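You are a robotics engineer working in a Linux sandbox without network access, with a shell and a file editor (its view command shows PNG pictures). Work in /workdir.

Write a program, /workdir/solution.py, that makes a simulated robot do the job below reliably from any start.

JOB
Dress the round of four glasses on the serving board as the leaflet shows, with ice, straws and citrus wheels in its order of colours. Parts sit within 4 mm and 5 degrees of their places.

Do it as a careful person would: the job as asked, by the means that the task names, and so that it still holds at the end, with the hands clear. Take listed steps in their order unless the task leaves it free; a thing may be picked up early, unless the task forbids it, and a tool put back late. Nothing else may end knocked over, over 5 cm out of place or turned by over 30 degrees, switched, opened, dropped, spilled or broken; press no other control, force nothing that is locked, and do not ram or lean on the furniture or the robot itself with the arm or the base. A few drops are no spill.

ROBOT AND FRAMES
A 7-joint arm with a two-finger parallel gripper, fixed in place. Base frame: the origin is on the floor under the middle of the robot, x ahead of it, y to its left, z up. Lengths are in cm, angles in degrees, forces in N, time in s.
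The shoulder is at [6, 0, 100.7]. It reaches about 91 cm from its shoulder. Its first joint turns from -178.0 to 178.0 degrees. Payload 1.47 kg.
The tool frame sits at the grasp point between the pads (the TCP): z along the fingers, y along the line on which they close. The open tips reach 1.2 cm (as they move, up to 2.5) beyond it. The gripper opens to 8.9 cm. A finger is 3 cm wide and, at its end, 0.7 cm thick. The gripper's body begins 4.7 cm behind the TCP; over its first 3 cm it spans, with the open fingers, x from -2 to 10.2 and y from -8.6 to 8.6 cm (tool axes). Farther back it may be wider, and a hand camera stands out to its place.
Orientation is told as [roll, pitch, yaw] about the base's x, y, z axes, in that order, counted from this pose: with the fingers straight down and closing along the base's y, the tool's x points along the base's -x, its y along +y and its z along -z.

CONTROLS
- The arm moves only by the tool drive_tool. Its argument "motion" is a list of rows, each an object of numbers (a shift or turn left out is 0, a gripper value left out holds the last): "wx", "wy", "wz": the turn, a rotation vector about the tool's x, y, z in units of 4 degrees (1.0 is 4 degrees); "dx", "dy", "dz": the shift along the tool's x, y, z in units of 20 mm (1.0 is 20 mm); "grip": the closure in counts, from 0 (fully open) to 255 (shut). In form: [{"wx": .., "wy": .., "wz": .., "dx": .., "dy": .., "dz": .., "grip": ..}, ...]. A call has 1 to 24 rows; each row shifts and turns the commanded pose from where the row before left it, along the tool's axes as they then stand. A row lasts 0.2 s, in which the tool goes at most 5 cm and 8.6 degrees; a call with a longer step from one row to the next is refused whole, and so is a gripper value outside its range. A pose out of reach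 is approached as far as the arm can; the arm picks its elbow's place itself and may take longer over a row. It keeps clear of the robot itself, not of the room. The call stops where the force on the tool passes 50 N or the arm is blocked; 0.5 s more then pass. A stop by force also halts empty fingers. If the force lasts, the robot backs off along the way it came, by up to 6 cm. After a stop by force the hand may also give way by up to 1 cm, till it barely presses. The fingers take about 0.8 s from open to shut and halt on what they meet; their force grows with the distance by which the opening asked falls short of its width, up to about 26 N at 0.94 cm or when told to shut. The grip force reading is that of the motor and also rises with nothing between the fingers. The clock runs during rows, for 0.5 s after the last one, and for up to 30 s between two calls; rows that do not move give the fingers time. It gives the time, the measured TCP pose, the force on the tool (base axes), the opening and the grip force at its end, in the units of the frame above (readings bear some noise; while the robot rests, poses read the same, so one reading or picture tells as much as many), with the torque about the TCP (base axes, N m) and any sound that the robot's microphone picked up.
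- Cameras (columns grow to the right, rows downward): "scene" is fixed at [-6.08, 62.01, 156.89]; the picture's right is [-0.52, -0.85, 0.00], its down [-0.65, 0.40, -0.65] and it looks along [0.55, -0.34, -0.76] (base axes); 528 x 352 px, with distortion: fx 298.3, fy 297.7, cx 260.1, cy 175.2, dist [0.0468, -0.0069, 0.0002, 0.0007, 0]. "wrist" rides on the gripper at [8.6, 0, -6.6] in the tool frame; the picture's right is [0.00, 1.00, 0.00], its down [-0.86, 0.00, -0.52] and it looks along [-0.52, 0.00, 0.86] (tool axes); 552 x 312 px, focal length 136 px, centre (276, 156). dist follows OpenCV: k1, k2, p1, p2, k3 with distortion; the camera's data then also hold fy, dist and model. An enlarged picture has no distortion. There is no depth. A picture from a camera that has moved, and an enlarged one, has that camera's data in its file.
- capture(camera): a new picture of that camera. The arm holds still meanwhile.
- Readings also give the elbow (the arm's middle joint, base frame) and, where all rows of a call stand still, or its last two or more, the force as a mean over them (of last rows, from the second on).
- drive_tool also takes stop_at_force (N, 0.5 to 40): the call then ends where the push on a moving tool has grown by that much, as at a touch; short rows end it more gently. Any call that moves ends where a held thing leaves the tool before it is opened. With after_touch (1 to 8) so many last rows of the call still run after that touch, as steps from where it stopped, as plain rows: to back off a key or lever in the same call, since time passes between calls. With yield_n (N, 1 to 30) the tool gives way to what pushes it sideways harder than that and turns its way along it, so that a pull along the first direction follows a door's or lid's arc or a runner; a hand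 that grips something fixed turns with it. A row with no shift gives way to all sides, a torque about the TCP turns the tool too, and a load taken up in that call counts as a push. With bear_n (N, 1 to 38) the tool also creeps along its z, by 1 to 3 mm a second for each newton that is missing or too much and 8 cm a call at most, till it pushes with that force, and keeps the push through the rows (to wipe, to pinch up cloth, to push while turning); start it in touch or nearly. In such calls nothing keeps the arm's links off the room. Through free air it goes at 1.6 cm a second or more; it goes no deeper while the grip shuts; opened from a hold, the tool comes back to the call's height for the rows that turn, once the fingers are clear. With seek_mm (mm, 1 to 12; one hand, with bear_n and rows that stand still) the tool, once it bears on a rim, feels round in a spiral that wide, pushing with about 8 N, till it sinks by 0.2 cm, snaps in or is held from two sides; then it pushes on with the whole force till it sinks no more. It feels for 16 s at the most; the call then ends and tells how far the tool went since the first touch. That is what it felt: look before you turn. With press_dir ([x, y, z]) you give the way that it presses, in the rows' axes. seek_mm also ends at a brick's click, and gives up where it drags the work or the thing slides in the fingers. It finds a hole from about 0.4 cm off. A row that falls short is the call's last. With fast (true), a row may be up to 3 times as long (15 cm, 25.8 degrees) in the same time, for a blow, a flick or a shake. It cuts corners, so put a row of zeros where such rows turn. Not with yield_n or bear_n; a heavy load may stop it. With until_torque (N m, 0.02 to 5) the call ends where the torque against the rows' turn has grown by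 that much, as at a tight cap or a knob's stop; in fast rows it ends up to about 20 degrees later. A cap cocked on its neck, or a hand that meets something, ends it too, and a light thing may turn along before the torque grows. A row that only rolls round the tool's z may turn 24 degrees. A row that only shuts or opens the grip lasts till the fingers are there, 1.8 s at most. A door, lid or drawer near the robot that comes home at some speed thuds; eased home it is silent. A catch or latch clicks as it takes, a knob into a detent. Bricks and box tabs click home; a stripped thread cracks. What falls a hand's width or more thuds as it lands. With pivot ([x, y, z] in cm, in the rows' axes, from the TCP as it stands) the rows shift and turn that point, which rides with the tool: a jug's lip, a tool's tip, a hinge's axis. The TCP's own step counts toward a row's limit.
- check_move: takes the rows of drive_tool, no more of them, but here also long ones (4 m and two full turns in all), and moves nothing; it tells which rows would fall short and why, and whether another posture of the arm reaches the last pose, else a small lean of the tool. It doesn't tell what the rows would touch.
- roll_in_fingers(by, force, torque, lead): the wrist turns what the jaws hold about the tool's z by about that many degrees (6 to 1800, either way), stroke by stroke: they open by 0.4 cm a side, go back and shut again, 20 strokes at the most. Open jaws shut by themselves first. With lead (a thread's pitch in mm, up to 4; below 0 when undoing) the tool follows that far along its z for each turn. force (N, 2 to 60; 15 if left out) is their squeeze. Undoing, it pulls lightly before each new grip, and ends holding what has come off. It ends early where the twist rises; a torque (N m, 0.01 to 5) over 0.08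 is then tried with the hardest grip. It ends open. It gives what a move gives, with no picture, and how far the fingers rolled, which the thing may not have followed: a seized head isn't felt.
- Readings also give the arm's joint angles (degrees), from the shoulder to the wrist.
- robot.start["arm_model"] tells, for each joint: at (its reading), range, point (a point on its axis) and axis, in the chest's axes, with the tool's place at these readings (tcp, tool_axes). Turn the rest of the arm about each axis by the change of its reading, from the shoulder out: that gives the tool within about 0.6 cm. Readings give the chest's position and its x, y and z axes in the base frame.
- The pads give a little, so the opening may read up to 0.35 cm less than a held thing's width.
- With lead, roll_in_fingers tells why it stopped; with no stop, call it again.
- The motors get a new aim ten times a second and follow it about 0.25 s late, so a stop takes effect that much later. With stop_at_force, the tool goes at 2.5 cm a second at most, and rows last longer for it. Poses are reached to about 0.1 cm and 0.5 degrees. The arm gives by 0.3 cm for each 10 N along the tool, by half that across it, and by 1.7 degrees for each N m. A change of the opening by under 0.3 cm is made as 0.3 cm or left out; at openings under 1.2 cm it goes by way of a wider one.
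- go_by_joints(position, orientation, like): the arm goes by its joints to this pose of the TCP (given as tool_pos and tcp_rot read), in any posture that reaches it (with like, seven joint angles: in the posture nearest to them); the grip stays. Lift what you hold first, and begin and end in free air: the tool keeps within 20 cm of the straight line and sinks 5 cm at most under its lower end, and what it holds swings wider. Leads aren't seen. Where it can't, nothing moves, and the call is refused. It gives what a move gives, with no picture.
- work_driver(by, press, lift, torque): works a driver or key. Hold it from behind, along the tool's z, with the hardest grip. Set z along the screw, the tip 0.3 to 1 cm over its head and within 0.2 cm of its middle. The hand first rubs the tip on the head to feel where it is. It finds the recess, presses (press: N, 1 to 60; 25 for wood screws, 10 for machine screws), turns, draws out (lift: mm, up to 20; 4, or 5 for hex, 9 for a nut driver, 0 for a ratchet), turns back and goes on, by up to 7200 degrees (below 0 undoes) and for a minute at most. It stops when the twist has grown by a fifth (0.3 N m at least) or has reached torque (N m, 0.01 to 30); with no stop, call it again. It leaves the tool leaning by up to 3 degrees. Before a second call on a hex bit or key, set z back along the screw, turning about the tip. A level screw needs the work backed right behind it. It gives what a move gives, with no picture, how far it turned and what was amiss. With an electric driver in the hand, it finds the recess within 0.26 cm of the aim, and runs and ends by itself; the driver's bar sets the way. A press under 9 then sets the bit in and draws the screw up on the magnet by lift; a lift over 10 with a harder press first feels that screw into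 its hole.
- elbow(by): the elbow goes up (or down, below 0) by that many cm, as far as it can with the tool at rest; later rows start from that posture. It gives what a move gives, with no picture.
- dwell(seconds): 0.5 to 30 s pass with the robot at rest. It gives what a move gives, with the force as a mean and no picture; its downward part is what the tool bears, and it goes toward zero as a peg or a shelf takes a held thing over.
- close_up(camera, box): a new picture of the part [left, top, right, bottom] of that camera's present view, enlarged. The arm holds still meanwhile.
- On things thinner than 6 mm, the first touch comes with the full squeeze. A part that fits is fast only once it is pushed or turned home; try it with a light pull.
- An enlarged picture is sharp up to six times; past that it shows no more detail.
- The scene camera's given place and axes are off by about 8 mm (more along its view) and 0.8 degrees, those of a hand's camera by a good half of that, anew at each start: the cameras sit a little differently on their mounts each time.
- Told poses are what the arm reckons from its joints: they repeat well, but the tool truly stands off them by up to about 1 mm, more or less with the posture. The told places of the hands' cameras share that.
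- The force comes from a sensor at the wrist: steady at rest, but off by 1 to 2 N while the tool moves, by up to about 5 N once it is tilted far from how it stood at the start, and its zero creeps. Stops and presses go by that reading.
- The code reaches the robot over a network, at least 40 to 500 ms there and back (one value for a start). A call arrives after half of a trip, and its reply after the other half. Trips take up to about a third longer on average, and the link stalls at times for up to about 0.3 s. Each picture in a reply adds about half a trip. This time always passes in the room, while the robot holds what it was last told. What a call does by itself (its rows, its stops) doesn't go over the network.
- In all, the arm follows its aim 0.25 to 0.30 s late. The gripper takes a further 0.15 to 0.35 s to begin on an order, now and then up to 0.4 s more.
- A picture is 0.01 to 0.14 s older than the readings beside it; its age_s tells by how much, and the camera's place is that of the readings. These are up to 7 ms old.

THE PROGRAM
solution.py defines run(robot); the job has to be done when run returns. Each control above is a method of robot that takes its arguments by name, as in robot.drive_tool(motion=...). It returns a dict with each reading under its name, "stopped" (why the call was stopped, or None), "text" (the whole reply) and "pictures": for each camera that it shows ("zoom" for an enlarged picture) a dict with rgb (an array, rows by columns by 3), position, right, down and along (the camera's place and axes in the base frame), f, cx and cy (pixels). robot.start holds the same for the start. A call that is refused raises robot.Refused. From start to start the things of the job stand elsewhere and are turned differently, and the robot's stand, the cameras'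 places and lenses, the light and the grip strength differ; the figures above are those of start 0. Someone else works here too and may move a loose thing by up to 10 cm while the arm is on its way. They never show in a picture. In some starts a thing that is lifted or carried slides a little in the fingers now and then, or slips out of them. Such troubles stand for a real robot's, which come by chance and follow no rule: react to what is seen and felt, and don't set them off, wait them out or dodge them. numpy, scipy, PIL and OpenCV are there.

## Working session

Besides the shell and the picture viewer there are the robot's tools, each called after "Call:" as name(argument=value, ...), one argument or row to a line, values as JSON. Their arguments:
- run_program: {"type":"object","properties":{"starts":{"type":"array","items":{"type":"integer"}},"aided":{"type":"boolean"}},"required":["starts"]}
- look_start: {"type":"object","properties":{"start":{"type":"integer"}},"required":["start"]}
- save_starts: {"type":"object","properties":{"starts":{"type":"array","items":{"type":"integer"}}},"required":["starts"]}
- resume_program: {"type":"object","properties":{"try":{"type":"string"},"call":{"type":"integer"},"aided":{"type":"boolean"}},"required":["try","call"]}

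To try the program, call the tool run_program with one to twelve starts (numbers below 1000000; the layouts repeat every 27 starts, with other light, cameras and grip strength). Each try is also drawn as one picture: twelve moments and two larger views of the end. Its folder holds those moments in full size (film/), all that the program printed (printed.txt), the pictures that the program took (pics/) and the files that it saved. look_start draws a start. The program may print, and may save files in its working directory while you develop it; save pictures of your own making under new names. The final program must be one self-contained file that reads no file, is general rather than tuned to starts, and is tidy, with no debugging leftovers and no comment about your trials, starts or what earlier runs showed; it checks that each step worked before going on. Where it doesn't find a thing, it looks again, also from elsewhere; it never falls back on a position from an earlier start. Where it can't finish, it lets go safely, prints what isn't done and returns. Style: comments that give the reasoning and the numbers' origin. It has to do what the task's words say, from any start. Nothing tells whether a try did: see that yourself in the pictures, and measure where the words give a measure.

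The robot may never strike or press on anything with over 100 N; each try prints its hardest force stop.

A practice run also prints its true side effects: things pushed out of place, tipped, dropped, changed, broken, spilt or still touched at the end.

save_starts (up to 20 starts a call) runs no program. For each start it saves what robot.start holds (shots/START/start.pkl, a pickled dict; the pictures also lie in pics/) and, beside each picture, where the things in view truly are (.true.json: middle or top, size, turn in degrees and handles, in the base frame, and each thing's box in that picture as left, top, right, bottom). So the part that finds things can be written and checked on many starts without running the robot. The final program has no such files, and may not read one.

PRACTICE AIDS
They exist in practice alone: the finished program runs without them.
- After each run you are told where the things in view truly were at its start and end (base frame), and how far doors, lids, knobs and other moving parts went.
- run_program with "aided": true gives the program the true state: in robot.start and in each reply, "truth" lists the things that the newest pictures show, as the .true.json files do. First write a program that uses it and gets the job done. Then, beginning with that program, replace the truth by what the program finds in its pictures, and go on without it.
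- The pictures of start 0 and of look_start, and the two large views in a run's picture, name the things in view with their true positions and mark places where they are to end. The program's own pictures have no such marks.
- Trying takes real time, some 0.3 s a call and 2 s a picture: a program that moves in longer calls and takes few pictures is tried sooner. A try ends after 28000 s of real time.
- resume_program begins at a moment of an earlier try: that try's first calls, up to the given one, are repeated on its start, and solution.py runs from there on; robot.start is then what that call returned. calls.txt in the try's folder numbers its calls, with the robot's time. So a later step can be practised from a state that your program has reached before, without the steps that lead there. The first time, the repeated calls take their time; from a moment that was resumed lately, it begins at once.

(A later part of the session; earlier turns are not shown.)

```bash
cd /workdir && cat src/f_room.py src/g_arm.py
```

```text
# ---------------------------------------------------------------------------------------------
# What stands on the table, and the room that the hand needs
# ---------------------------------------------------------------------------------------------
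class Thing:
    """A thing on the table; `served` marks one that has been put in its place on the board."""

    # Middle and half sizes in the thing's own frame.  The leaflet's prop is counted in with it.
    BODIES = {
        "glass": (-UP * GLASS_H / 2, [GLASS_R, GLASS_R, GLASS_H / 2]),
        "ice": (-UP * ICE_H / 2, [ICE_W / 2, ICE_W / 2, ICE_H / 2]),
        "straw": (-UP * STRAW_H / 2, [STRAW_R, STRAW_R, STRAW_H / 2]),
        "wheel": (0 * UP, [WHEEL_R, WHEEL_T / 2, WHEEL_R]),
        "board": (-UP * BOARD[2] / 2, BOARD / 2),
        "leaflet": ([0, LEAFLET[1] / 2, -4], [LEAFLET[0] / 2, LEAFLET[1] / 2, 4]),
        "bump": (0 * UP, [0.5, 0.5, 0.5]),
    }

    def __init__(self, kind, pose, colour=None):
        self.kind, self.pose, self.colour = kind, pose, colour
        self.centre, self.half = (np.array(v, float) for v in self.BODIES[kind])
        self.served = False

    def __str__(self):
        return f"{self.colour} {self.kind}" if self.colour else self.kind

    @property
    def middle(self):
        return self.pose(self.centre)

    @property
    def lying(self):
        return abs(self.pose.axis[2]) < 0.7

    def distance(self, points):
        """Distance of points from the thing's surface, negative inside.  A glass is hollow."""
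        x, y, z = np.moveaxis(np.abs((points - self.middle) @ self.pose.R), -1, 0)
        if self.kind == "glass":
            gaps = [np.abs(np.hypot(x, y) - RIM_R) - (GLASS_R - RIM_R), z - self.half[2]]
        elif self.kind == "straw":
            gaps = [np.hypot(x, y) - STRAW_R, z - self.half[2]]
        elif self.kind == "wheel":
            gaps = [np.hypot(x, z) - WHEEL_R, y - self.half[1]]
        else:
            gaps = [x - self.half[0], y - self.half[1], z - self.half[2]]
        return np.linalg.norm(np.maximum(gaps, 0), axis=0) + np.minimum(np.max(gaps, 0), 0)

    def balls(self):
        """Balls (x, y, z, radius) in its own frame that enclose it as it is carried, and may slide."""
        radius = self.half[0] * (1.5 if self.kind == "ice" else 1.1)
        reach = self.half[2] - radius
        return np.array([[*(self.centre + UP * t), radius]
                         for t in np.linspace(-reach - SLIDE, reach, int(reach) + 3)])


def fingertip(width):
    """How far the fingers reach beyond the TCP: 1.2 cm when open, 2.5 cm when shut."""
    return 1.2 + 1.3 * max(0.0, 1 - (width / OPEN) ** 2) ** 0.8


def finger_balls(width, side):
    """Balls (x, y, z, radius) in the tool's frame that fill one finger: pad, bar and links."""
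    y, tip = width / 2, fingertip(width)
    balls = [(x, y + 0.35, tip - back, 0.35) for x in (-1.15, -0.4, 0.4, 1.15) for back in (0.35, 1.1, 1.9)]
    balls += [(x, y + 0.65, tip - back, 0.65) for x in (-0.5, 0.5) for back in (1.5, 2.7, 3.9)]
    balls += [(0, y + 1.5, tip - 4.9, 1.1), (0, y + 3.1, tip - 6.3, 1.15)]
    return np.array(balls) * [1, side, 1, 1]


def finger_mask(view, tool, width):
    """The part of a wrist picture that the fingers cover."""
    mask = np.zeros(view.rgb.shape[:2], np.float32)
    for side in -1, 1:
        balls = finger_balls(width, side)
        corners = np.array(list(itertools.product((-1, 1), repeat=3)))
        hull = balls[:, None, :3] + corners * (balls[:, None, 3:] + [0.25, 0.02, 0.1])
        pixels = view.project(tool(hull.reshape(-1, 3))).clip(-3000, 3000)
        cv2.fillConvexPoly(mask, cv2.convexHull(np.int32(pixels)), 1.0)
    return mask


# The rest of the hand, as measured in pictures of it: body, wrist, plug box, camera and bracket.
BODY_BALLS = np.array([(0, y, -6.8, 2.1) for y in (-2.6, 0, 2.6)] + [(0, 0, -10, 3.6)]
                      + [(0, 0, z, 4.3) for z in (-14, -18, -22, -26)]
                      + [(-4.4, 0, z, 2.3) for z in (-9.6, -11)]
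                      + [(8.6, 0, -6.8, 2.1), (6.2, 0, -9, 1.8), (4, 0, -11, 1.8)])


class Room:
    """The table's height and all things that have been found on it."""

    def __init__(self):
        self.table = TABLE_GUESS
        self.things = []
        # The hand travels over anything that it may not know of: the leaflet, until that is found.
        self.headroom = 28.0

    def add(self, kind, pose, colour=None):
        self.things.append(Thing(kind, pose, colour))
        return self.things[-1]

    def loose(self, kind, colour=None):
        return [thing for thing in self.things
                if (thing.kind, thing.colour, thing.served) == (kind, colour, False)]

    def gap(self, centres, radii, without=()):
        """For each set of balls, its least distance from any thing."""
        gaps = np.full(centres.shape[:-1], 99.0)
        for thing in self.things:
            if thing not in without:
                gaps = np.minimum(gaps, thing.distance(centres))
        return (gaps - radii).min(-1)


# ---------------------------------------------------------------------------------------------
# The arm
# ---------------------------------------------------------------------------------------------
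UPPER_ARM, FOREARM = 29.8, 35.1     # shoulder to elbow to wrist, from the arm's model
UPPER_ARM_KINK, FOREARM_KINK = 10.15, 12.75     # between these lines and the links' roll axes
WRIST_OFFSET, HAND_LENGTH = 7.6, 24.7
DOWNWARD = np.diag([-1.0, 1.0, -1.0])       # the tool's axes at roll = pitch = yaw = 0
PICTURE = np.array([552, 312])
TOUCHED = "as much as was asked"    # how a stop at a touch is told
FINGERS_ROW = 182                   # the open fingers show below this row of the wrist picture


# strain: how awkward a posture is, with 1 for about the arm's limit
Posture = namedtuple("Posture", "strain angles wrist elbow")


class Refusal(Trouble):
    """The robot has refused a call, and nothing has moved."""


class Slipped(Trouble):
    """The held part has left the fingers."""


def tool_axes(side, lean):
    """Fingers down, the camera towards the bearing `side`; then the fingers lean out that way."""
    return turn(UP * side) @ turn([0, -lean, 0]) @ np.diag([1.0, -1.0, -1.0])


def between(a, b, step, turning):
    """Poses on the straight way from a to b, `step` cm and `turning` degrees apart at the most."""
    way, twist = b.p - a.p, turn_of(a.R.T @ b.R)
    count = int(max(np.linalg.norm(way) / step, np.linalg.norm(twist) / turning)) + 1
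    return [Pose(a.p + t * way, a.R @ turn(t * twist)) for t in np.arange(1, count + 1) / count]


def stacked(poses):
    return np.array([pose.p for pose in poses]), np.array([pose.R for pose in poses])


def dot(a, b):
    return (a * b).sum(-1, keepdims=True)


def corner_angle(a, b, opposite):
    """A triangle's angle between the sides a and b, in radians."""
    return np.arccos(np.clip((a ** 2 + b ** 2 - opposite ** 2) / (2 * a * b), -1, 1))


def over(value, easy, limit):
    """0 up to the easy value, 1 at the limit."""
    return np.maximum((value - easy) / (limit - easy), 0) ** 2


class Arm:
    """Moves the hand through the room, and takes pictures with it."""

    def __init__(self, robot, room):
        self.robot, self.room = robot, room
        start = robot.start
        self.shoulder = np.add(start["chest position"], start["arm_model"]["point"][1])
        self.note(start)
        self.modelled = self.pose.shifted(-np.array(start["chest position"]))
        whole = View(start["pictures"]["wrist"])
        self.lens, self.focal = self.pose.inverse() @ whole.told, whole.f
        self.mount = np.zeros(6)        # the camera's error, once calibrated
        self.held, self.grasp = None, None      # the part in the fingers; its pose in the tool's frame

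    def note(self, reply):
        axes = Rotation.from_euler("xyz", reply["tcp_rot"], degrees=True).as_matrix()
        self.pose = Pose(reply["tool_pos"], axes @ DOWNWARD)
        self.width = reply["grip_width"]
        self.force, self.torque = np.array(reply["contact_force"]), np.array(reply["ft_torque"])
        self.angles = np.array(reply["joint angles"])

    def call(self, control, **arguments):
        """Use one of the robot's controls, and keep up with its readings."""
        try:
            reply = getattr(self.robot, control)(**arguments)
        except self.robot.Refused as refusal:
            raise Refusal(f"{control} was refused: {refusal}") from None
        if "tool_pos" in reply:
            self.note(reply)
        stopped = reply.get("stopped") or ""
        if self.held and "left the tool" in stopped:
            raise Slipped(f"the {self.held} slipped out of the fingers")
        if stopped and TOUCHED not in stopped:
            raise Trouble(f"the arm was stopped: {stopped}")
        return reply

    def outward(self, point):
        return float(bearing(point - self.shoulder))

    # ----- judging poses -----
    def posture(self, poses):
        """The plain posture for each pose: the elbow upright over the line from shoulder to wrist."""
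        p, R = stacked(poses)
        z = R[:, :, 2]
        flange = p - HAND_LENGTH * z - self.shoulder
        forearm = unit(flange * [1, 1, 0])
        # The wrist sits beside the tool's axis, on the forearm's side; a few rounds settle where.
        for _ in range(12):
            offset = unit(forearm - dot(forearm, z) * z)
            wrist = flange - WRIST_OFFSET * offset
            out, span = unit(wrist * [1, 1, 0]), np.linalg.norm(wrist, axis=1, keepdims=True)
            rise = np.arcsin(wrist[:, 2:] / span)
            at_wrist = corner_angle(span, FOREARM, UPPER_ARM)
            dip = rise - at_wrist - np.radians(FOREARM_KINK)
            forearm = unit(forearm + 2 * (np.cos(dip) * out + np.sin(dip) * UP))
        elbow = wrist - FOREARM * (np.cos(rise - at_wrist) * out + np.sin(rise - at_wrist) * UP)
        side, hinge = np.cross(UP, out), np.cross(forearm, z)
        angles = np.degrees(np.hstack([
            np.arctan2(out[:, 1:2], out[:, :1]),
            np.arctan2(dot(elbow, out), elbow[:, 2:]) - np.radians(UPPER_ARM_KINK),
            0 * span,
            np.pi - corner_angle(UPPER_ARM, FOREARM, span) + np.radians(UPPER_ARM_KINK + FOREARM_KINK),
            np.arctan2(dot(np.cross(side, hinge), forearm), dot(side, hinge)),
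            np.arccos(np.clip(dot(forearm, z), -1, 1)),
            np.arctan2(dot(np.cross(offset, R[:, :, 0]), z), dot(offset, R[:, :, 0]))]))
        roll, bend, twist = np.abs(angles[:, 4:5]), angles[:, 5:6], np.abs(angles[:, 6:])
        # Limits: the arm stretched or folded, the wrist straight or wound up, the elbow at the mast.
        strain = (over(span, 59, 63.5) + over(-span, -34, -25) + over(-dot(wrist, out), -20, -12)
                  + over(-bend, -35, -18) + over(bend, 135, 160) + over(roll, 55, 90)
                  + over(twist, 125, 165) + over(-dot(elbow, out), 12, 22))
        return Posture(strain[:, 0], angles, wrist + self.shoulder, elbow + self.shoulder)

    def tool_at(self, angles):
        """The tool's pose at these joint angles."""
        model, pose = self.robot.start["arm_model"], Pose(self.robot.start["chest position"])
        for point, axis, change in zip(model["point"], model["axis"], angles - model["at"]):
            axes = turn(np.multiply(axis, change))
            pose = pose @ Pose(point - axes @ point, axes)
        return pose @ self.modelled

    def judge(self, poses, width, without=(), margin=1.5, headroom=None, laden=False):
        """A cost for each pose, from posture and nearness to things; up to about 1 it will do."""
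        strain, _, wrist, elbow = self.posture(poses)
        balls = [BODY_BALLS, finger_balls(width, -1), finger_balls(width, 1)]
        if laden and self.held:
            part = self.held.balls()
            balls.append(np.c_[self.grasp(part[:, :3]), part[:, 3]])
        balls = np.vstack(balls)
        p, R = stacked(poses)
        forearm = wrist[:, None] + np.linspace(0, 0.6, 4)[:, None] * (elbow - wrist)[:, None]
        centres = np.hstack([forearm, p[:, None] + balls[:, :3] @ R.transpose(0, 2, 1)])
        radii = np.r_[[6.0] * 4, balls[:, 3]]
        heights = centres[..., 2] - radii - self.room.table
        cost = strain + over(-self.room.gap(centres, radii, without), -margin, -0.2)
        # Low things (tray, tins, the garnish stand) aren't mapped, so only fingers come near the table.
        cost += over(-heights[:, :4 + len(BODY_BALLS)].min(1), -6, -2.5)
        if headroom:
            cost += over(-heights.min(1), -headroom - 0.5, -headroom)
        return cost

    # ----- moving -----
    def rows(self, poses):
        """Rows that lead from the present pose through the given ones."""
        rows = []
        for here, there in zip([self.pose] + poses, poses):
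            step = here.inverse() @ there
            values = np.r_[step.p / 2, turn_of(step.R) / 4]
            rows.append(dict(zip(("dx", "dy", "dz", "wx", "wy", "wz"), map(float, values))))
        return rows

    def drive(self, poses, touch=None):
        """Go through the poses.  With `touch` (N), stop at a touch, and tell whether there was one."""
        options = {"stop_at_force": touch} if touch else {}
        for first in range(0, len(poses), 24):
            if self.call("drive_tool", motion=self.rows(poses[first:first + 24]), **options)["stopped"]:
                return True
        return False

    def slide(self, goal, touch=None, step=3.0, turning=6.0):
        """Go straight to the goal, in rows of `step` cm and `turning` degrees at the most."""
        touched = self.drive(between(self.pose, goal, step, turning), touch)
        if not touched and not self.is_at(goal):
            raise Trouble("the arm fell short of its goal")
        return touched

    def is_at(self, goal):
        return (np.linalg.norm(goal.p - self.pose.p) < 0.6
                and np.linalg.norm(turn_of(self.pose.R.T @ goal.R)) < 2.5)

    def twist(self, pose):
        """By how much the camera's side of the hand is turned away from outwards."""
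        return wrap(bearing((swing(pose.axis, -UP) @ pose.R)[:, 0]) - self.outward(pose.p))

    def corner(self, pose, height):
        """The pose raised to that height, and drawn in or out if the arm doesn't reach it there."""
        if height <= pose.p[2]:
            return pose
        pulls = np.array([0, -3, 3, -6, 6, -10, 10, -15, -20])
        options = [pose.lifted_to(height).shifted(pull * heading(self.outward(pose.p))) for pull in pulls]
        return options[np.argmin(np.maximum(self.posture(options).strain, 0.4) + 0.02 * np.abs(pulls))]

    def route(self, goal):
        """The best way to the goal: straight up, across by the joints, and straight down."""
        ends = max(self.judge([self.pose, goal], self.width, margin=2.5, laden=True).max(), 0.3)
        headroom = self.room.headroom if apart(self.pose.p, goal.p) > 5 else None
        routes = []
        for rise in np.arange(0, 44, 2.0):
            height = min(self.pose.p[2], goal.p[2]) + rise
            first, last = self.corner(self.pose, height), self.corner(goal, height)
            now, begin, end = self.posture([self.pose, first, last]).angles
            begin = self.angles + wrap(begin - now)
            count = int(np.abs(end - begin).max() / 4) + 2
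            across = [self.tool_at(angles) for angles in np.linspace(begin, end, count)] + [last]
            upright_legs = between(self.pose, first, 2.0, 6.0) + between(last, goal, 2.0, 6.0)
            worst = max(self.judge(across, self.width, margin=2.5, headroom=headroom, laden=True).max(),
                        self.judge(upright_legs, self.width, margin=2.5, laden=True).max())
            routes.append((max(worst, ends) + 0.01 * rise, first, across, end))
            if worst <= ends:
                break
        cost, first, across, angles = min(routes, key=lambda entry: entry[0])
        if cost > ends + 2:
            raise Trouble("there is no clear way for the hand")
        return first, across, angles

    def travel(self, goal):
        """Go to a pose in free air.

        The way across goes by the joints, since long rows would let the elbow drift far sideways.
        """
        first, across, angles = self.route(goal)
        if first is not self.pose:
            self.slide(first, step=4.0)
        last = across[-1]
        orientation = Rotation.from_matrix(last.R @ DOWNWARD).as_euler("xyz", degrees=True)
        try:
            self.call("go_by_joints", position=last.p.tolist(), orientation=orientation.tolist(),
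                      like=angles.tolist())
        except Refusal:
            for pose in across:
                self.slide(pose, step=4.0)
        if np.linalg.norm(goal.p - self.pose.p) > 0.2:
            self.slide(goal, step=4.0)

    def grip(self, width):
        counts = int(np.clip(round(255 * (1 - width / OPEN)), 0, 255))
        self.call("drive_tool", motion=[{"grip": counts}])

    # ----- looking -----
    def aim(self, tools, point, radius):
        """Where a ball shows in the whole wrist picture from these poses, and its radius in pixels."""
        p, R = stacked(tools)
        local = self.lens.inverse()(np.einsum("ni,nij->nj", point - p, R))
        depth = np.maximum(local[:, 2], 1.0)
        return local[:, :2] / depth[:, None] * self.focal + PICTURE / 2, radius * self.focal / depth

    def picture(self, points, radius):
        """An enlarged picture, from where the hand is, that shows balls round the points."""
        aims = [self.aim([self.pose], point, radius) for point in np.atleast_2d(points)]
        low = np.min([pixel[0] - size for pixel, size in aims], 0)
        high = np.max([pixel[0] + size for pixel, size in aims], 0)
        # The box keeps the picture's shape (23 by 13), and enlarges it six times at the most.
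        centre = (low + high) / 2
        box = np.array([23, 13]) * int(np.clip(np.ceil(((high - low) / [23, 13]).max()), 4, 24))
        corner = np.clip(np.round(centre - box / 2), 0, PICTURE - box).astype(int)
        reply = self.call("close_up", camera="wrist", box=[int(v) for v in (*corner, *(corner + box))])
        view = View(reply["pictures"]["zoom"], self.mount)
        view.fingers = finger_mask(view, self.pose, self.width)
        return view

    def look(self, point, radius, camera, facing=None):
        """Picture the ball round the point with the camera as near to that place as the arm allows."""
        out = self.outward(camera)
        facing = self.outward(point) if facing is None else facing
        axes = [(0.3 * (twist / 45) ** 2, tool_axes(facing + twist, lean))
                for twist in (0, -20, 20, -45, 45, -70, 70) for lean in range(-15, 70, 8)]
        places = [(abs(pull) / 12 + rise / 12, camera + pull * heading(out) + rise * UP)
                  for pull in (0, -3, -6, -10, -15, -20, -26, 4, 8, 13, 19) for rise in (0, 3, 7, 12)]
        costs, tools = zip(*[(a + b, Pose(place - R @ self.lens.p, R)) for a, R in axes for b, place in places])
        pixel, size = self.aim(tools, point, radius)
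        # The ball is to show near the picture's middle, above the fingers.
        cut = np.maximum(pixel[:, 1] + size - FINGERS_ROW, 0) + np.maximum(size - pixel[:, 1], 0)
        costs = (np.array(costs) + 2 * self.posture(tools).strain + (cut / 15) ** 2
                 + (((pixel - [276, 130]) / [300, 150]) ** 2).sum(1))
        best = np.argsort(costs)[:300]
        judged = self.judge([tools[i] for i in best], self.width, margin=3.0, headroom=self.room.headroom)
        self.travel(tools[best[np.argmin(costs[best] + 2 * judged)]])
        return self.picture(point, radius)

    def look_twice(self, point, radius, height, aside, back=0.0):
        """Two pictures from left and right, which tell how far away a thing is."""
        out = self.outward(point)
        cameras = [at_height(point + side * aside * heading(out + 90) - back * heading(out), height)
                   for side in (-1, 1)]
        cameras.sort(key=lambda camera: apart(camera, self.pose.p))
        return [self.look(point, radius, camera) for camera in cameras]
```

```bash
cd /workdir && cat src/h_find.py src/i_hand.py
```

```text
# ---------------------------------------------------------------------------------------------
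# Finding the things
# ---------------------------------------------------------------------------------------------
# Scores above which a spotted part is surely one, and below which it surely is none.
SURE = {"glass": 0.21, "ice": 0.58, "straw": 0.5, "wheel": 0.45}
HOPELESS = {"glass": 0.1, "ice": 0.35, "straw": 0.3, "wheel": 0.25}
STAND_STRAW_TOP, STAND_WHEEL = 19.8, 4.4    # heights over the table in the garnish stand
PARTS = ([("glass", None), ("ice", None)] + [("straw", colour) for colour in STRAW_INKS]
         + [("wheel", colour) for colour in WHEEL_INKS if colour])


def refit(views, thing, spread, reach):
    """Fit a thing anew; `spread` has three shifts and three turns.  Returns pose and support."""
    if thing.kind == "glass":
        pose, support = fit_glass(views, thing.pose, spread[:5], reach)
    elif thing.kind == "ice":
        pose, support = fit_ice(views, thing.pose, spread, reach)
    elif thing.kind == "straw":
        pose, support = fit_straw(views, thing.pose, thing.colour, spread[:5], reach)
    else:
        pose, support = fit_wheel(views, thing.pose, thing.colour, [*spread[:4], spread[5]], reach)
    return pose, mean_support(support)


class Finder:
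    """Fills the room with the board, the leaflet and the loose parts, and measures them."""

    def __init__(self, arm):
        self.arm, self.room = arm, arm.room
        self.board = None
        self.leads = {}         # for each kind and colour: (score, pose) of what may be such a part
        self.sweeps = 0

    def sweep(self, middle, span=65):
        """Overlapping pictures of all that is in reach; each sweep looks from other places."""
        arm, table, views = self.arm, self.room.table, []
        shift = (0.0, 0.5, 0.25)[self.sweeps % 3]
        self.sweeps += 1
        for camera_r, point_r, step, way in (58, 70, 19, 1), (35, 38, 30, -1):
            for angle in np.arange(-span + shift * step, span + 1, step)[::way]:
                out = heading(middle + angle)
                views.append(arm.look(at_height(arm.shoulder + point_r * out, table + 8), 21,
                                      at_height(arm.shoulder + camera_r * out, table + 47)))
        return views

    def find_board(self):
        """Find the board, calibrate the camera on it, and see which side has the brass plate."""
        arm, top = self.arm, TABLE_GUESS + BOARD[2]
        everywhere = around(arm.shoulder, 85)
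        score, board = spot_board([View(arm.robot.start["pictures"]["scene"])], everywhere, top)
        # The arm starts with its camera turned inwards and its last joint near the limit.
        out = arm.outward(board.p if score > 0.4 else arm.pose.p)
        arm.slide(arm.pose.lifted_to(top + 36))
        arm.travel(Pose(at_height(arm.shoulder + 42 * heading(out), top + 36), tool_axes(out, 0)))
        if score <= 0.4:
            scene = View(arm.call("capture", camera="scene")["pictures"]["scene"])
            score, board = spot_board([scene], everywhere, top)
        if score <= 0.4:
            score, board = spot_board(self.sweep(0, 130), everywhere, top)
        if score <= 0.4:
            raise Trouble("the serving board was not found")
        if board.R[:, 1] @ (board.p - arm.shoulder) < 0:
            board = upright(board.p, board.yaw + 180)
        # Seen with the hand turned in different ways, the board tells the camera's error from its own.
        views = [arm.look(board.p, 15, board([x, y, 36]), board.yaw + 90 + twist)
                 for x, y, twist in ((-22, -6, -60), (-12, -2, -75), (0, -16, 0), (0, 0, 0), (0, 13, 0),
                                     (12, -2, 75), (22, -6, 60))]
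        board, arm.mount, support = fit_board(views, board, arm.mount, (24, 14, 10, 7, 4, 2, 2))
        if mean_support(support) < 0.4:
            raise Trouble("the serving board could not be measured")
        for view in views:
            view.camera = view.told.nudged(arm.mount)
        self.room.table = board.p[2] - BOARD[2]
        self.ahead = board      # the board's frame with y away from the robot
        sides = [board, upright(board.p, board.yaw + 180)]
        for attempt in range(3):
            contrasts = [plate_contrast(views, side) for side in sides]
            if max(contrasts) > max(0.05, 2 * min(contrasts)):
                break
            views = [arm.look(side([0, -BOARD[1] / 2, -1]), 7, side([6 * attempt - 6, -20, 36])) for side in sides]
        self.board = self.room.add("board", sides[int(np.argmax(contrasts))])

    def survey(self):
        """Look over the table for the first time: the leaflet, and all the parts."""
        table_top = Area(self.ahead, (-62, 55), (-42, 42))
        views, leaflet = [], None
        for _ in range(3):
            views += self.sweep(self.arm.outward(self.ahead.p) + 8)
            if leaflet is None:
                score, page = find_leaflet(views, Area(self.ahead, (-45, 45), (5, 50)), self.room.table)
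                leaflet = self.room.add("leaflet", page) if score > 0.45 else None
            self.take_stock(views, table_top, PARTS)
            if leaflet and all(sum(score > SURE[kind] for score, _ in self.leads[kind, colour])
                               >= (1 if colour else 4) for kind, colour in PARTS):
                break
        if leaflet is None:
            raise Trouble("the leaflet was not found")
        self.room.headroom = GLASS_H + MAT + 2
        return leaflet

    def read(self, leaflet):
        """The colours of straws and wheels, in the leaflet's order."""
        readings, panel = [], leaflet.pose([-2, 9, 0])
        for aside, up in (0, 22), (8, 26), (-8, 26):
            camera = panel + leaflet.pose.R[:, 0] * aside + 14 * leaflet.pose.axis * [1, 1, 0] + up * UP
            view = self.arm.look(panel, 6, camera)
            readings.append(read_leaflet(view, leaflet.pose))
            if readings[-1][0] < 35:
                break
        else:
            print("The leaflet's colours were hard to tell; going by the clearest picture.")
        return min(readings, key=lambda reading: reading[0])[1:]

    def take_stock(self, views, area, parts):
        """Spot these parts in the area, and put the likeliest into the room."""
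        table = self.room.table
        for kind, colour in parts:
            if kind == "glass":
                found = spot_glasses(views, area, table)
            elif kind == "ice":
                found = spot_ice(views, area, table)
            elif kind == "straw":
                found = [spot_straw(views, area, colour, table + STAND_STRAW_TOP)]
            else:
                found = [spot_wheel(views, area, colour, table + STAND_WHEEL)]
            elsewhere = [lead for lead in self.leads.get((kind, colour), []) if not area.holds(lead[1].p)]
            self.leads[kind, colour] = sorted(
                elsewhere + [lead for lead in found if lead[0] > HOPELESS[kind]], key=lambda lead: -lead[0])
            for thing in self.room.loose(kind, colour):
                if area.holds(thing.pose.p):
                    self.room.things.remove(thing)
            self.restock(kind, colour)

    def restock(self, kind, colour):
        """Take the best leads for true, until the room has as many such parts as there must be."""
        for _, pose in self.leads[kind, colour]:
            known = [thing for thing in self.room.things if (thing.kind, thing.colour) == (kind, colour)]
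            new = Thing(kind, pose, colour)
            # Nothing loose is on the board or inside the leaflet, and no two things share a place.
            if len(known) < (1 if colour else 4) and all(
                    thing.distance(new.middle) > 1 and apart(thing.middle, new.middle) > 2.5
                    for thing in self.room.things) and self.board.distance(
                        at_height(new.middle, self.room.table + 1)) > 0:
                self.room.things.append(new)

    def locate(self, kind, colour):
        """A loose part of this kind, freshly measured.  One that is gone is looked for round about."""
        arm, swept = self.arm, 0
        for _ in range(8):
            known = self.room.loose(kind, colour)
            if not known and swept == 2:
                break
            if not known:
                swept += 1
                self.take_stock(self.sweep(arm.outward(self.ahead.p) + 8), Area(self.ahead, (-62, 55), (-42, 42)),
                                [(kind, colour)])
                continue
            thing = min(known, key=lambda thing: (thing.lying, apart(thing.middle, arm.shoulder)))
            if self.measure(thing):
                return thing
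            self.room.things.remove(thing)
            self.search_round(thing)
        raise Trouble(f"no {Thing(kind, Pose(UP), colour)} was found")

    def search_round(self, thing):
        """Look for a part that isn't quite where it was; someone may have moved it by 10 cm."""
        views = self.arm.look_twice(thing.middle, 15, self.room.table + 42, 9)
        self.take_stock(views, around(thing.middle, 14), [(thing.kind, thing.colour)])

    def measure(self, thing):
        """Measure a loose part from close by.  Tells whether it is there."""
        arm, table = self.arm, self.room.table
        if thing.kind == "glass":
            views = arm.look_twice(thing.pose.p, 5.5, table + 33, 7, 2)
            pose, support = refit(views, thing, [3, 3, 1, 15, 15, 0], 24)
            # A glass stands upright, or leans by 7 degrees or more with its foot on the mat's edge.
            if pose.tilt < 4:
                pose = upright(pose.p)
        elif thing.kind == "ice":
            views = arm.look_twice(thing.middle if thing.lying else thing.pose.p, 6 if thing.lying else 4.5,
                                   table + 31, 6, 3)
            spread = [0.3, 1, 1, 15, 0.1, 0.1] if thing.lying else [1, 1, 0.3, 0.1, 0.1, 15]
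            pose, support = refit(views, thing, spread, 12)
        elif thing.kind == "straw":
            views = arm.look_twice(thing.pose([0, 0, -3]), 6, table + 39, 7, 7)
            pose, support = refit(views, thing, [1, 1, 0.5, 2, 2, 0], 14)
        else:
            views = arm.look_twice(thing.pose.p, 4.5, table + 30, 5, 2)
            pose, support = refit(views, thing, [1, 1, 0.2, 1, 0, 15], 12)
        if support > 0.5:
            thing.pose = pose
        return support > 0.5


# ---------------------------------------------------------------------------------------------
# Taking hold of parts
# ---------------------------------------------------------------------------------------------
# width: of the part; opening, release: of the fingers as they come and go; squeeze: the opening asked
# while holding (straws and fruit bear only a light grip); depth: how far the pads reach over the part;
# lift: what frees it from its seat; lean: that of the fingers at which the camera best sees the part.
Grip = namedtuple("Grip", "width opening release squeeze depth lift lean")
GRIPS = {
    "glass": Grip(5.5, 8.0, 7.0, 0.0, 4.8, 4.0, 25),
    "ice": Grip(2.8, 4.8, 4.2, 0.0, 1.1, 4.0, 5),
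    "straw": Grip(0.7, 2.6, 1.4, 0.5, 2.6, 7.0, 15),
    "wheel": Grip(0.7, 2.4, 1.5, 0.5, 1.7, 4.5, 10),
}


def pad_points(width):
    """Points of a pad's face, 3 by 2.2 cm, in the tool's middle plane."""
    x, z = np.meshgrid(np.linspace(-1.5, 1.5, 13), fingertip(width) - np.linspace(0, 2.2, 12))
    return np.stack([x, 0 * x, z], -1).reshape(-1, 3)


def bite(thing, lean):
    """The tool's pose in the part's frame, such that the pads lie centrally over its upper end."""
    grip, axes = GRIPS[thing.kind], tool_axes(0, lean)
    pad = pad_points(grip.width) @ axes.T
    # A leaning pad touches with a corner only, and has to reach farther for the same hold.
    depth = grip.depth + 0.5 * abs(np.sin(np.radians(2 * lean))) * (thing.kind == "ice")
    edge = pad[:, 2].min() + depth
    top = thing.centre[2] + thing.half[2]
    return Pose(UP * top - at_height(pad[pad[:, 2] < edge].mean(0), edge), axes)


def equivalents(thing):
    """The part's frame, turned in all ways that leave the part the same; fingers close along y."""
    pose = thing.pose
    step = {"ice": 90, "wheel": 180}.get(thing.kind, 15)
    frames = [pose.nudged([0, 0, 0, 0, 0, angle]) for angle in range(0, 360, step)]
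    if not thing.lying:
        return frames
    if thing.kind != "glass":
        frames += [frame.nudged([0, 0, 2 * thing.centre[2], 180, 0, 0]) for frame in frames]
    return [frame for frame in frames if abs(frame.R[2, 1]) < 0.14]


class Hand:
    """Picks parts up, and keeps track of how they sit in the fingers."""

    def __init__(self, arm):
        self.arm, self.room = arm, arm.room
        self.origin = None      # the tool's pose when it took the part that it holds

    def put_costs(self, kind, goals, hold):
        """How hard it is to bring a part to each of the goals, which are pairs (cost, pose)."""
        tools = [goal @ hold for _, goal in goals]
        above = self.arm.posture([tool.shifted(UP * (14 if kind == "straw" else 4)) for tool in tools]).strain
        there = self.arm.judge(tools, GRIPS[kind].release)
        return np.array([cost for cost, _ in goals]) + np.maximum(there, above)

    def choose(self, thing, goals):
        """The part's frame and the tool's pose for the grasp that best suits both ends of the way."""
        grip, frames, options = GRIPS[thing.kind], equivalents(thing), []
        pad = pad_points(grip.width)
        ground = thing.middle[2] - thing.half[0] if thing.lying else self.room.table
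        for lean in range(-60, 90, 5) if thing.lying else range(-25, 60, 5):
            hold = bite(thing, lean)
            tools = [frame @ hold for frame in frames]
            tools = [tool.shifted(UP * max(0, ground + 0.35 - tool(pad)[:, 2].min())) for tool in tools]
            costs = np.maximum(self.arm.judge(tools, grip.opening, [thing]), self.arm.judge(
                [tool.shifted(UP * grip.lift) for tool in tools], grip.opening, [thing]))
            costs += [0.1 * (self.arm.twist(tool) / 90) ** 2 for tool in tools]
            best = int(np.argmin(costs))
            liking = 0 if thing.lying else ((lean - grip.lean) / 60) ** 2
            options.append((costs[best] + self.put_costs(thing.kind, goals, hold).min() + liking,
                            frames[best], tools[best]))
        cost, frame, tool = min(options, key=lambda option: option[0])
        if cost > 6:
            raise Trouble(f"there is no room to take hold of the {thing}")
        return frame, tool

    def pick(self, thing, goals):
        arm, grip = self.arm, GRIPS[thing.kind]
        thing.pose, tool = self.choose(thing, goals)
        hold = thing.pose.inverse() @ tool
        up = UP if thing.lying else thing.pose.axis
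        arm.grip(grip.opening)
        arm.travel(tool.shifted(up * (grip.depth + 3 + 2 * thing.lying)))
        # A last look: the part may have been moved meanwhile, and this view is the grasp's own.
        view = arm.picture(thing.pose.p, thing.half[0] + 1.5)
        spread = [0.02, 0.5, 0.5, 3, 0.02, 0.02] if thing.lying else [0.5, 0.5, 0.02, 0.02, 0.02, 3]
        if thing.kind == "straw":
            spread[3] = 1.0
        pose, support = refit([view], thing, spread, 0.7 * view.pixels_per_cm(thing.pose.p))
        if support < 0.4 or apart(pose.p, thing.pose.p) > 0.7:
            raise Trouble(f"the {thing} is no longer where it was measured")
        thing.pose = pose
        tool = pose @ hold
        arm.slide(tool.shifted(up * (grip.depth + 1 + 2 * thing.lying)))
        if arm.slide(tool, touch=4, step=0.4) and np.linalg.norm(arm.pose.p - tool.p) > 0.3:
            raise Trouble(f"the fingers met something on their way to the {thing}")
        arm.grip(grip.squeeze)
        if abs(arm.width - grip.width + 0.1) > 0.45:
            raise Trouble(f"the fingers closed to {arm.width:.1f} cm, which isn't the {thing}")
        # The pads have brought the part to their middle plane.
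        grasp = arm.pose.inverse() @ pose
        arm.held, arm.grasp, self.origin = thing, Pose(grasp.p * [1, 0, 1], grasp.R), arm.pose
        self.room.things.remove(thing)
        arm.slide(arm.pose.shifted(up * grip.lift), step=0.8)

    def held_pose(self):
        return self.arm.pose @ self.arm.grasp

    def tool_for(self, goal):
        return goal @ self.arm.grasp.inverse()

    def carry(self, goals, height):
        """Bring the held part to `height` over the handiest of the goals, which is returned."""
        costs = self.put_costs(self.arm.held.kind, goals, self.arm.grasp.inverse())
        goal = goals[int(np.argmin(costs))][1]
        self.arm.travel(self.tool_for(goal).shifted(UP * height))
        return goal

    def regard(self):
        """Measure the part in the fingers, where it may have slid or swivelled between the pads."""
        arm, thing, pose = self.arm, self.arm.held, self.held_pose()
        length = {"ice": ICE_H, "straw": STRAW_H}.get(thing.kind, 0.0)
        view = arm.picture(pose([[0, 0, 0], [0, 0, -length - SLIDE]]), 3.2 if length == 0 else 2.2)

        def fit(guess):
            if thing.kind == "glass":
                return fit_glass([view], guess, [0.5, 0.2, 0.5, 0.3, 5], 16)
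            if thing.kind == "ice":
                return fit_ice([view], guess, [0.01, 0.03, 0.3, 0.2, 3, 0.2], 12, whole=True)
            if thing.kind == "straw":
                return fit_straw([view], guess, thing.colour, [0.15, 0.05, 0.3, 1, 3], 16, (0.0, STRAW_H))
            return fit_wheel([view], guess, thing.colour, [0.2, 0.1, 0.2, 0.5, 0.5], 10)

        fits = []
        for slid in np.arange(0, SLIDE + 0.1, 0.5):
            found, support = fit(pose.shifted(-UP * slid))
            fits.append((mean_support(support) - 0.1 * (slid > 0), found))
        support, pose = max(fits, key=lambda entry: entry[0])
        if support < 0.3:
            raise Trouble(f"the {thing} can't be made out in the fingers")
        arm.grasp = arm.pose.inverse() @ pose

    def lower(self, goal, clear, force, beyond=0.3):
        """Lower the held part onto the goal, feeling for a touch from `clear` cm over it.

        Returns how far over the goal it came to rest.  The last stretch is slow, as a stop takes
        effect a quarter of a second late.
        """
        arm, tool = self.arm, self.tool_for(goal)
        arm.slide(tool.shifted(UP * clear))
        if not arm.slide(tool.shifted(UP * 0.5), touch=force, step=0.3):
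            arm.slide(tool.shifted(-UP * beyond), touch=force, step=0.1)
        return arm.pose.p[2] - tool.p[2]

    def release(self):
        """Let go, and draw the fingers off upwards.  Returns the part, which is in the room again."""
        arm, thing = self.arm, self.arm.held
        grip, thing.pose = GRIPS[thing.kind], self.held_pose()
        arm.held = None
        self.room.things.append(thing)
        arm.grip(grip.release)
        arm.slide(arm.pose.shifted(UP * (grip.depth + 2.5)), step=1.0)
        return thing
```

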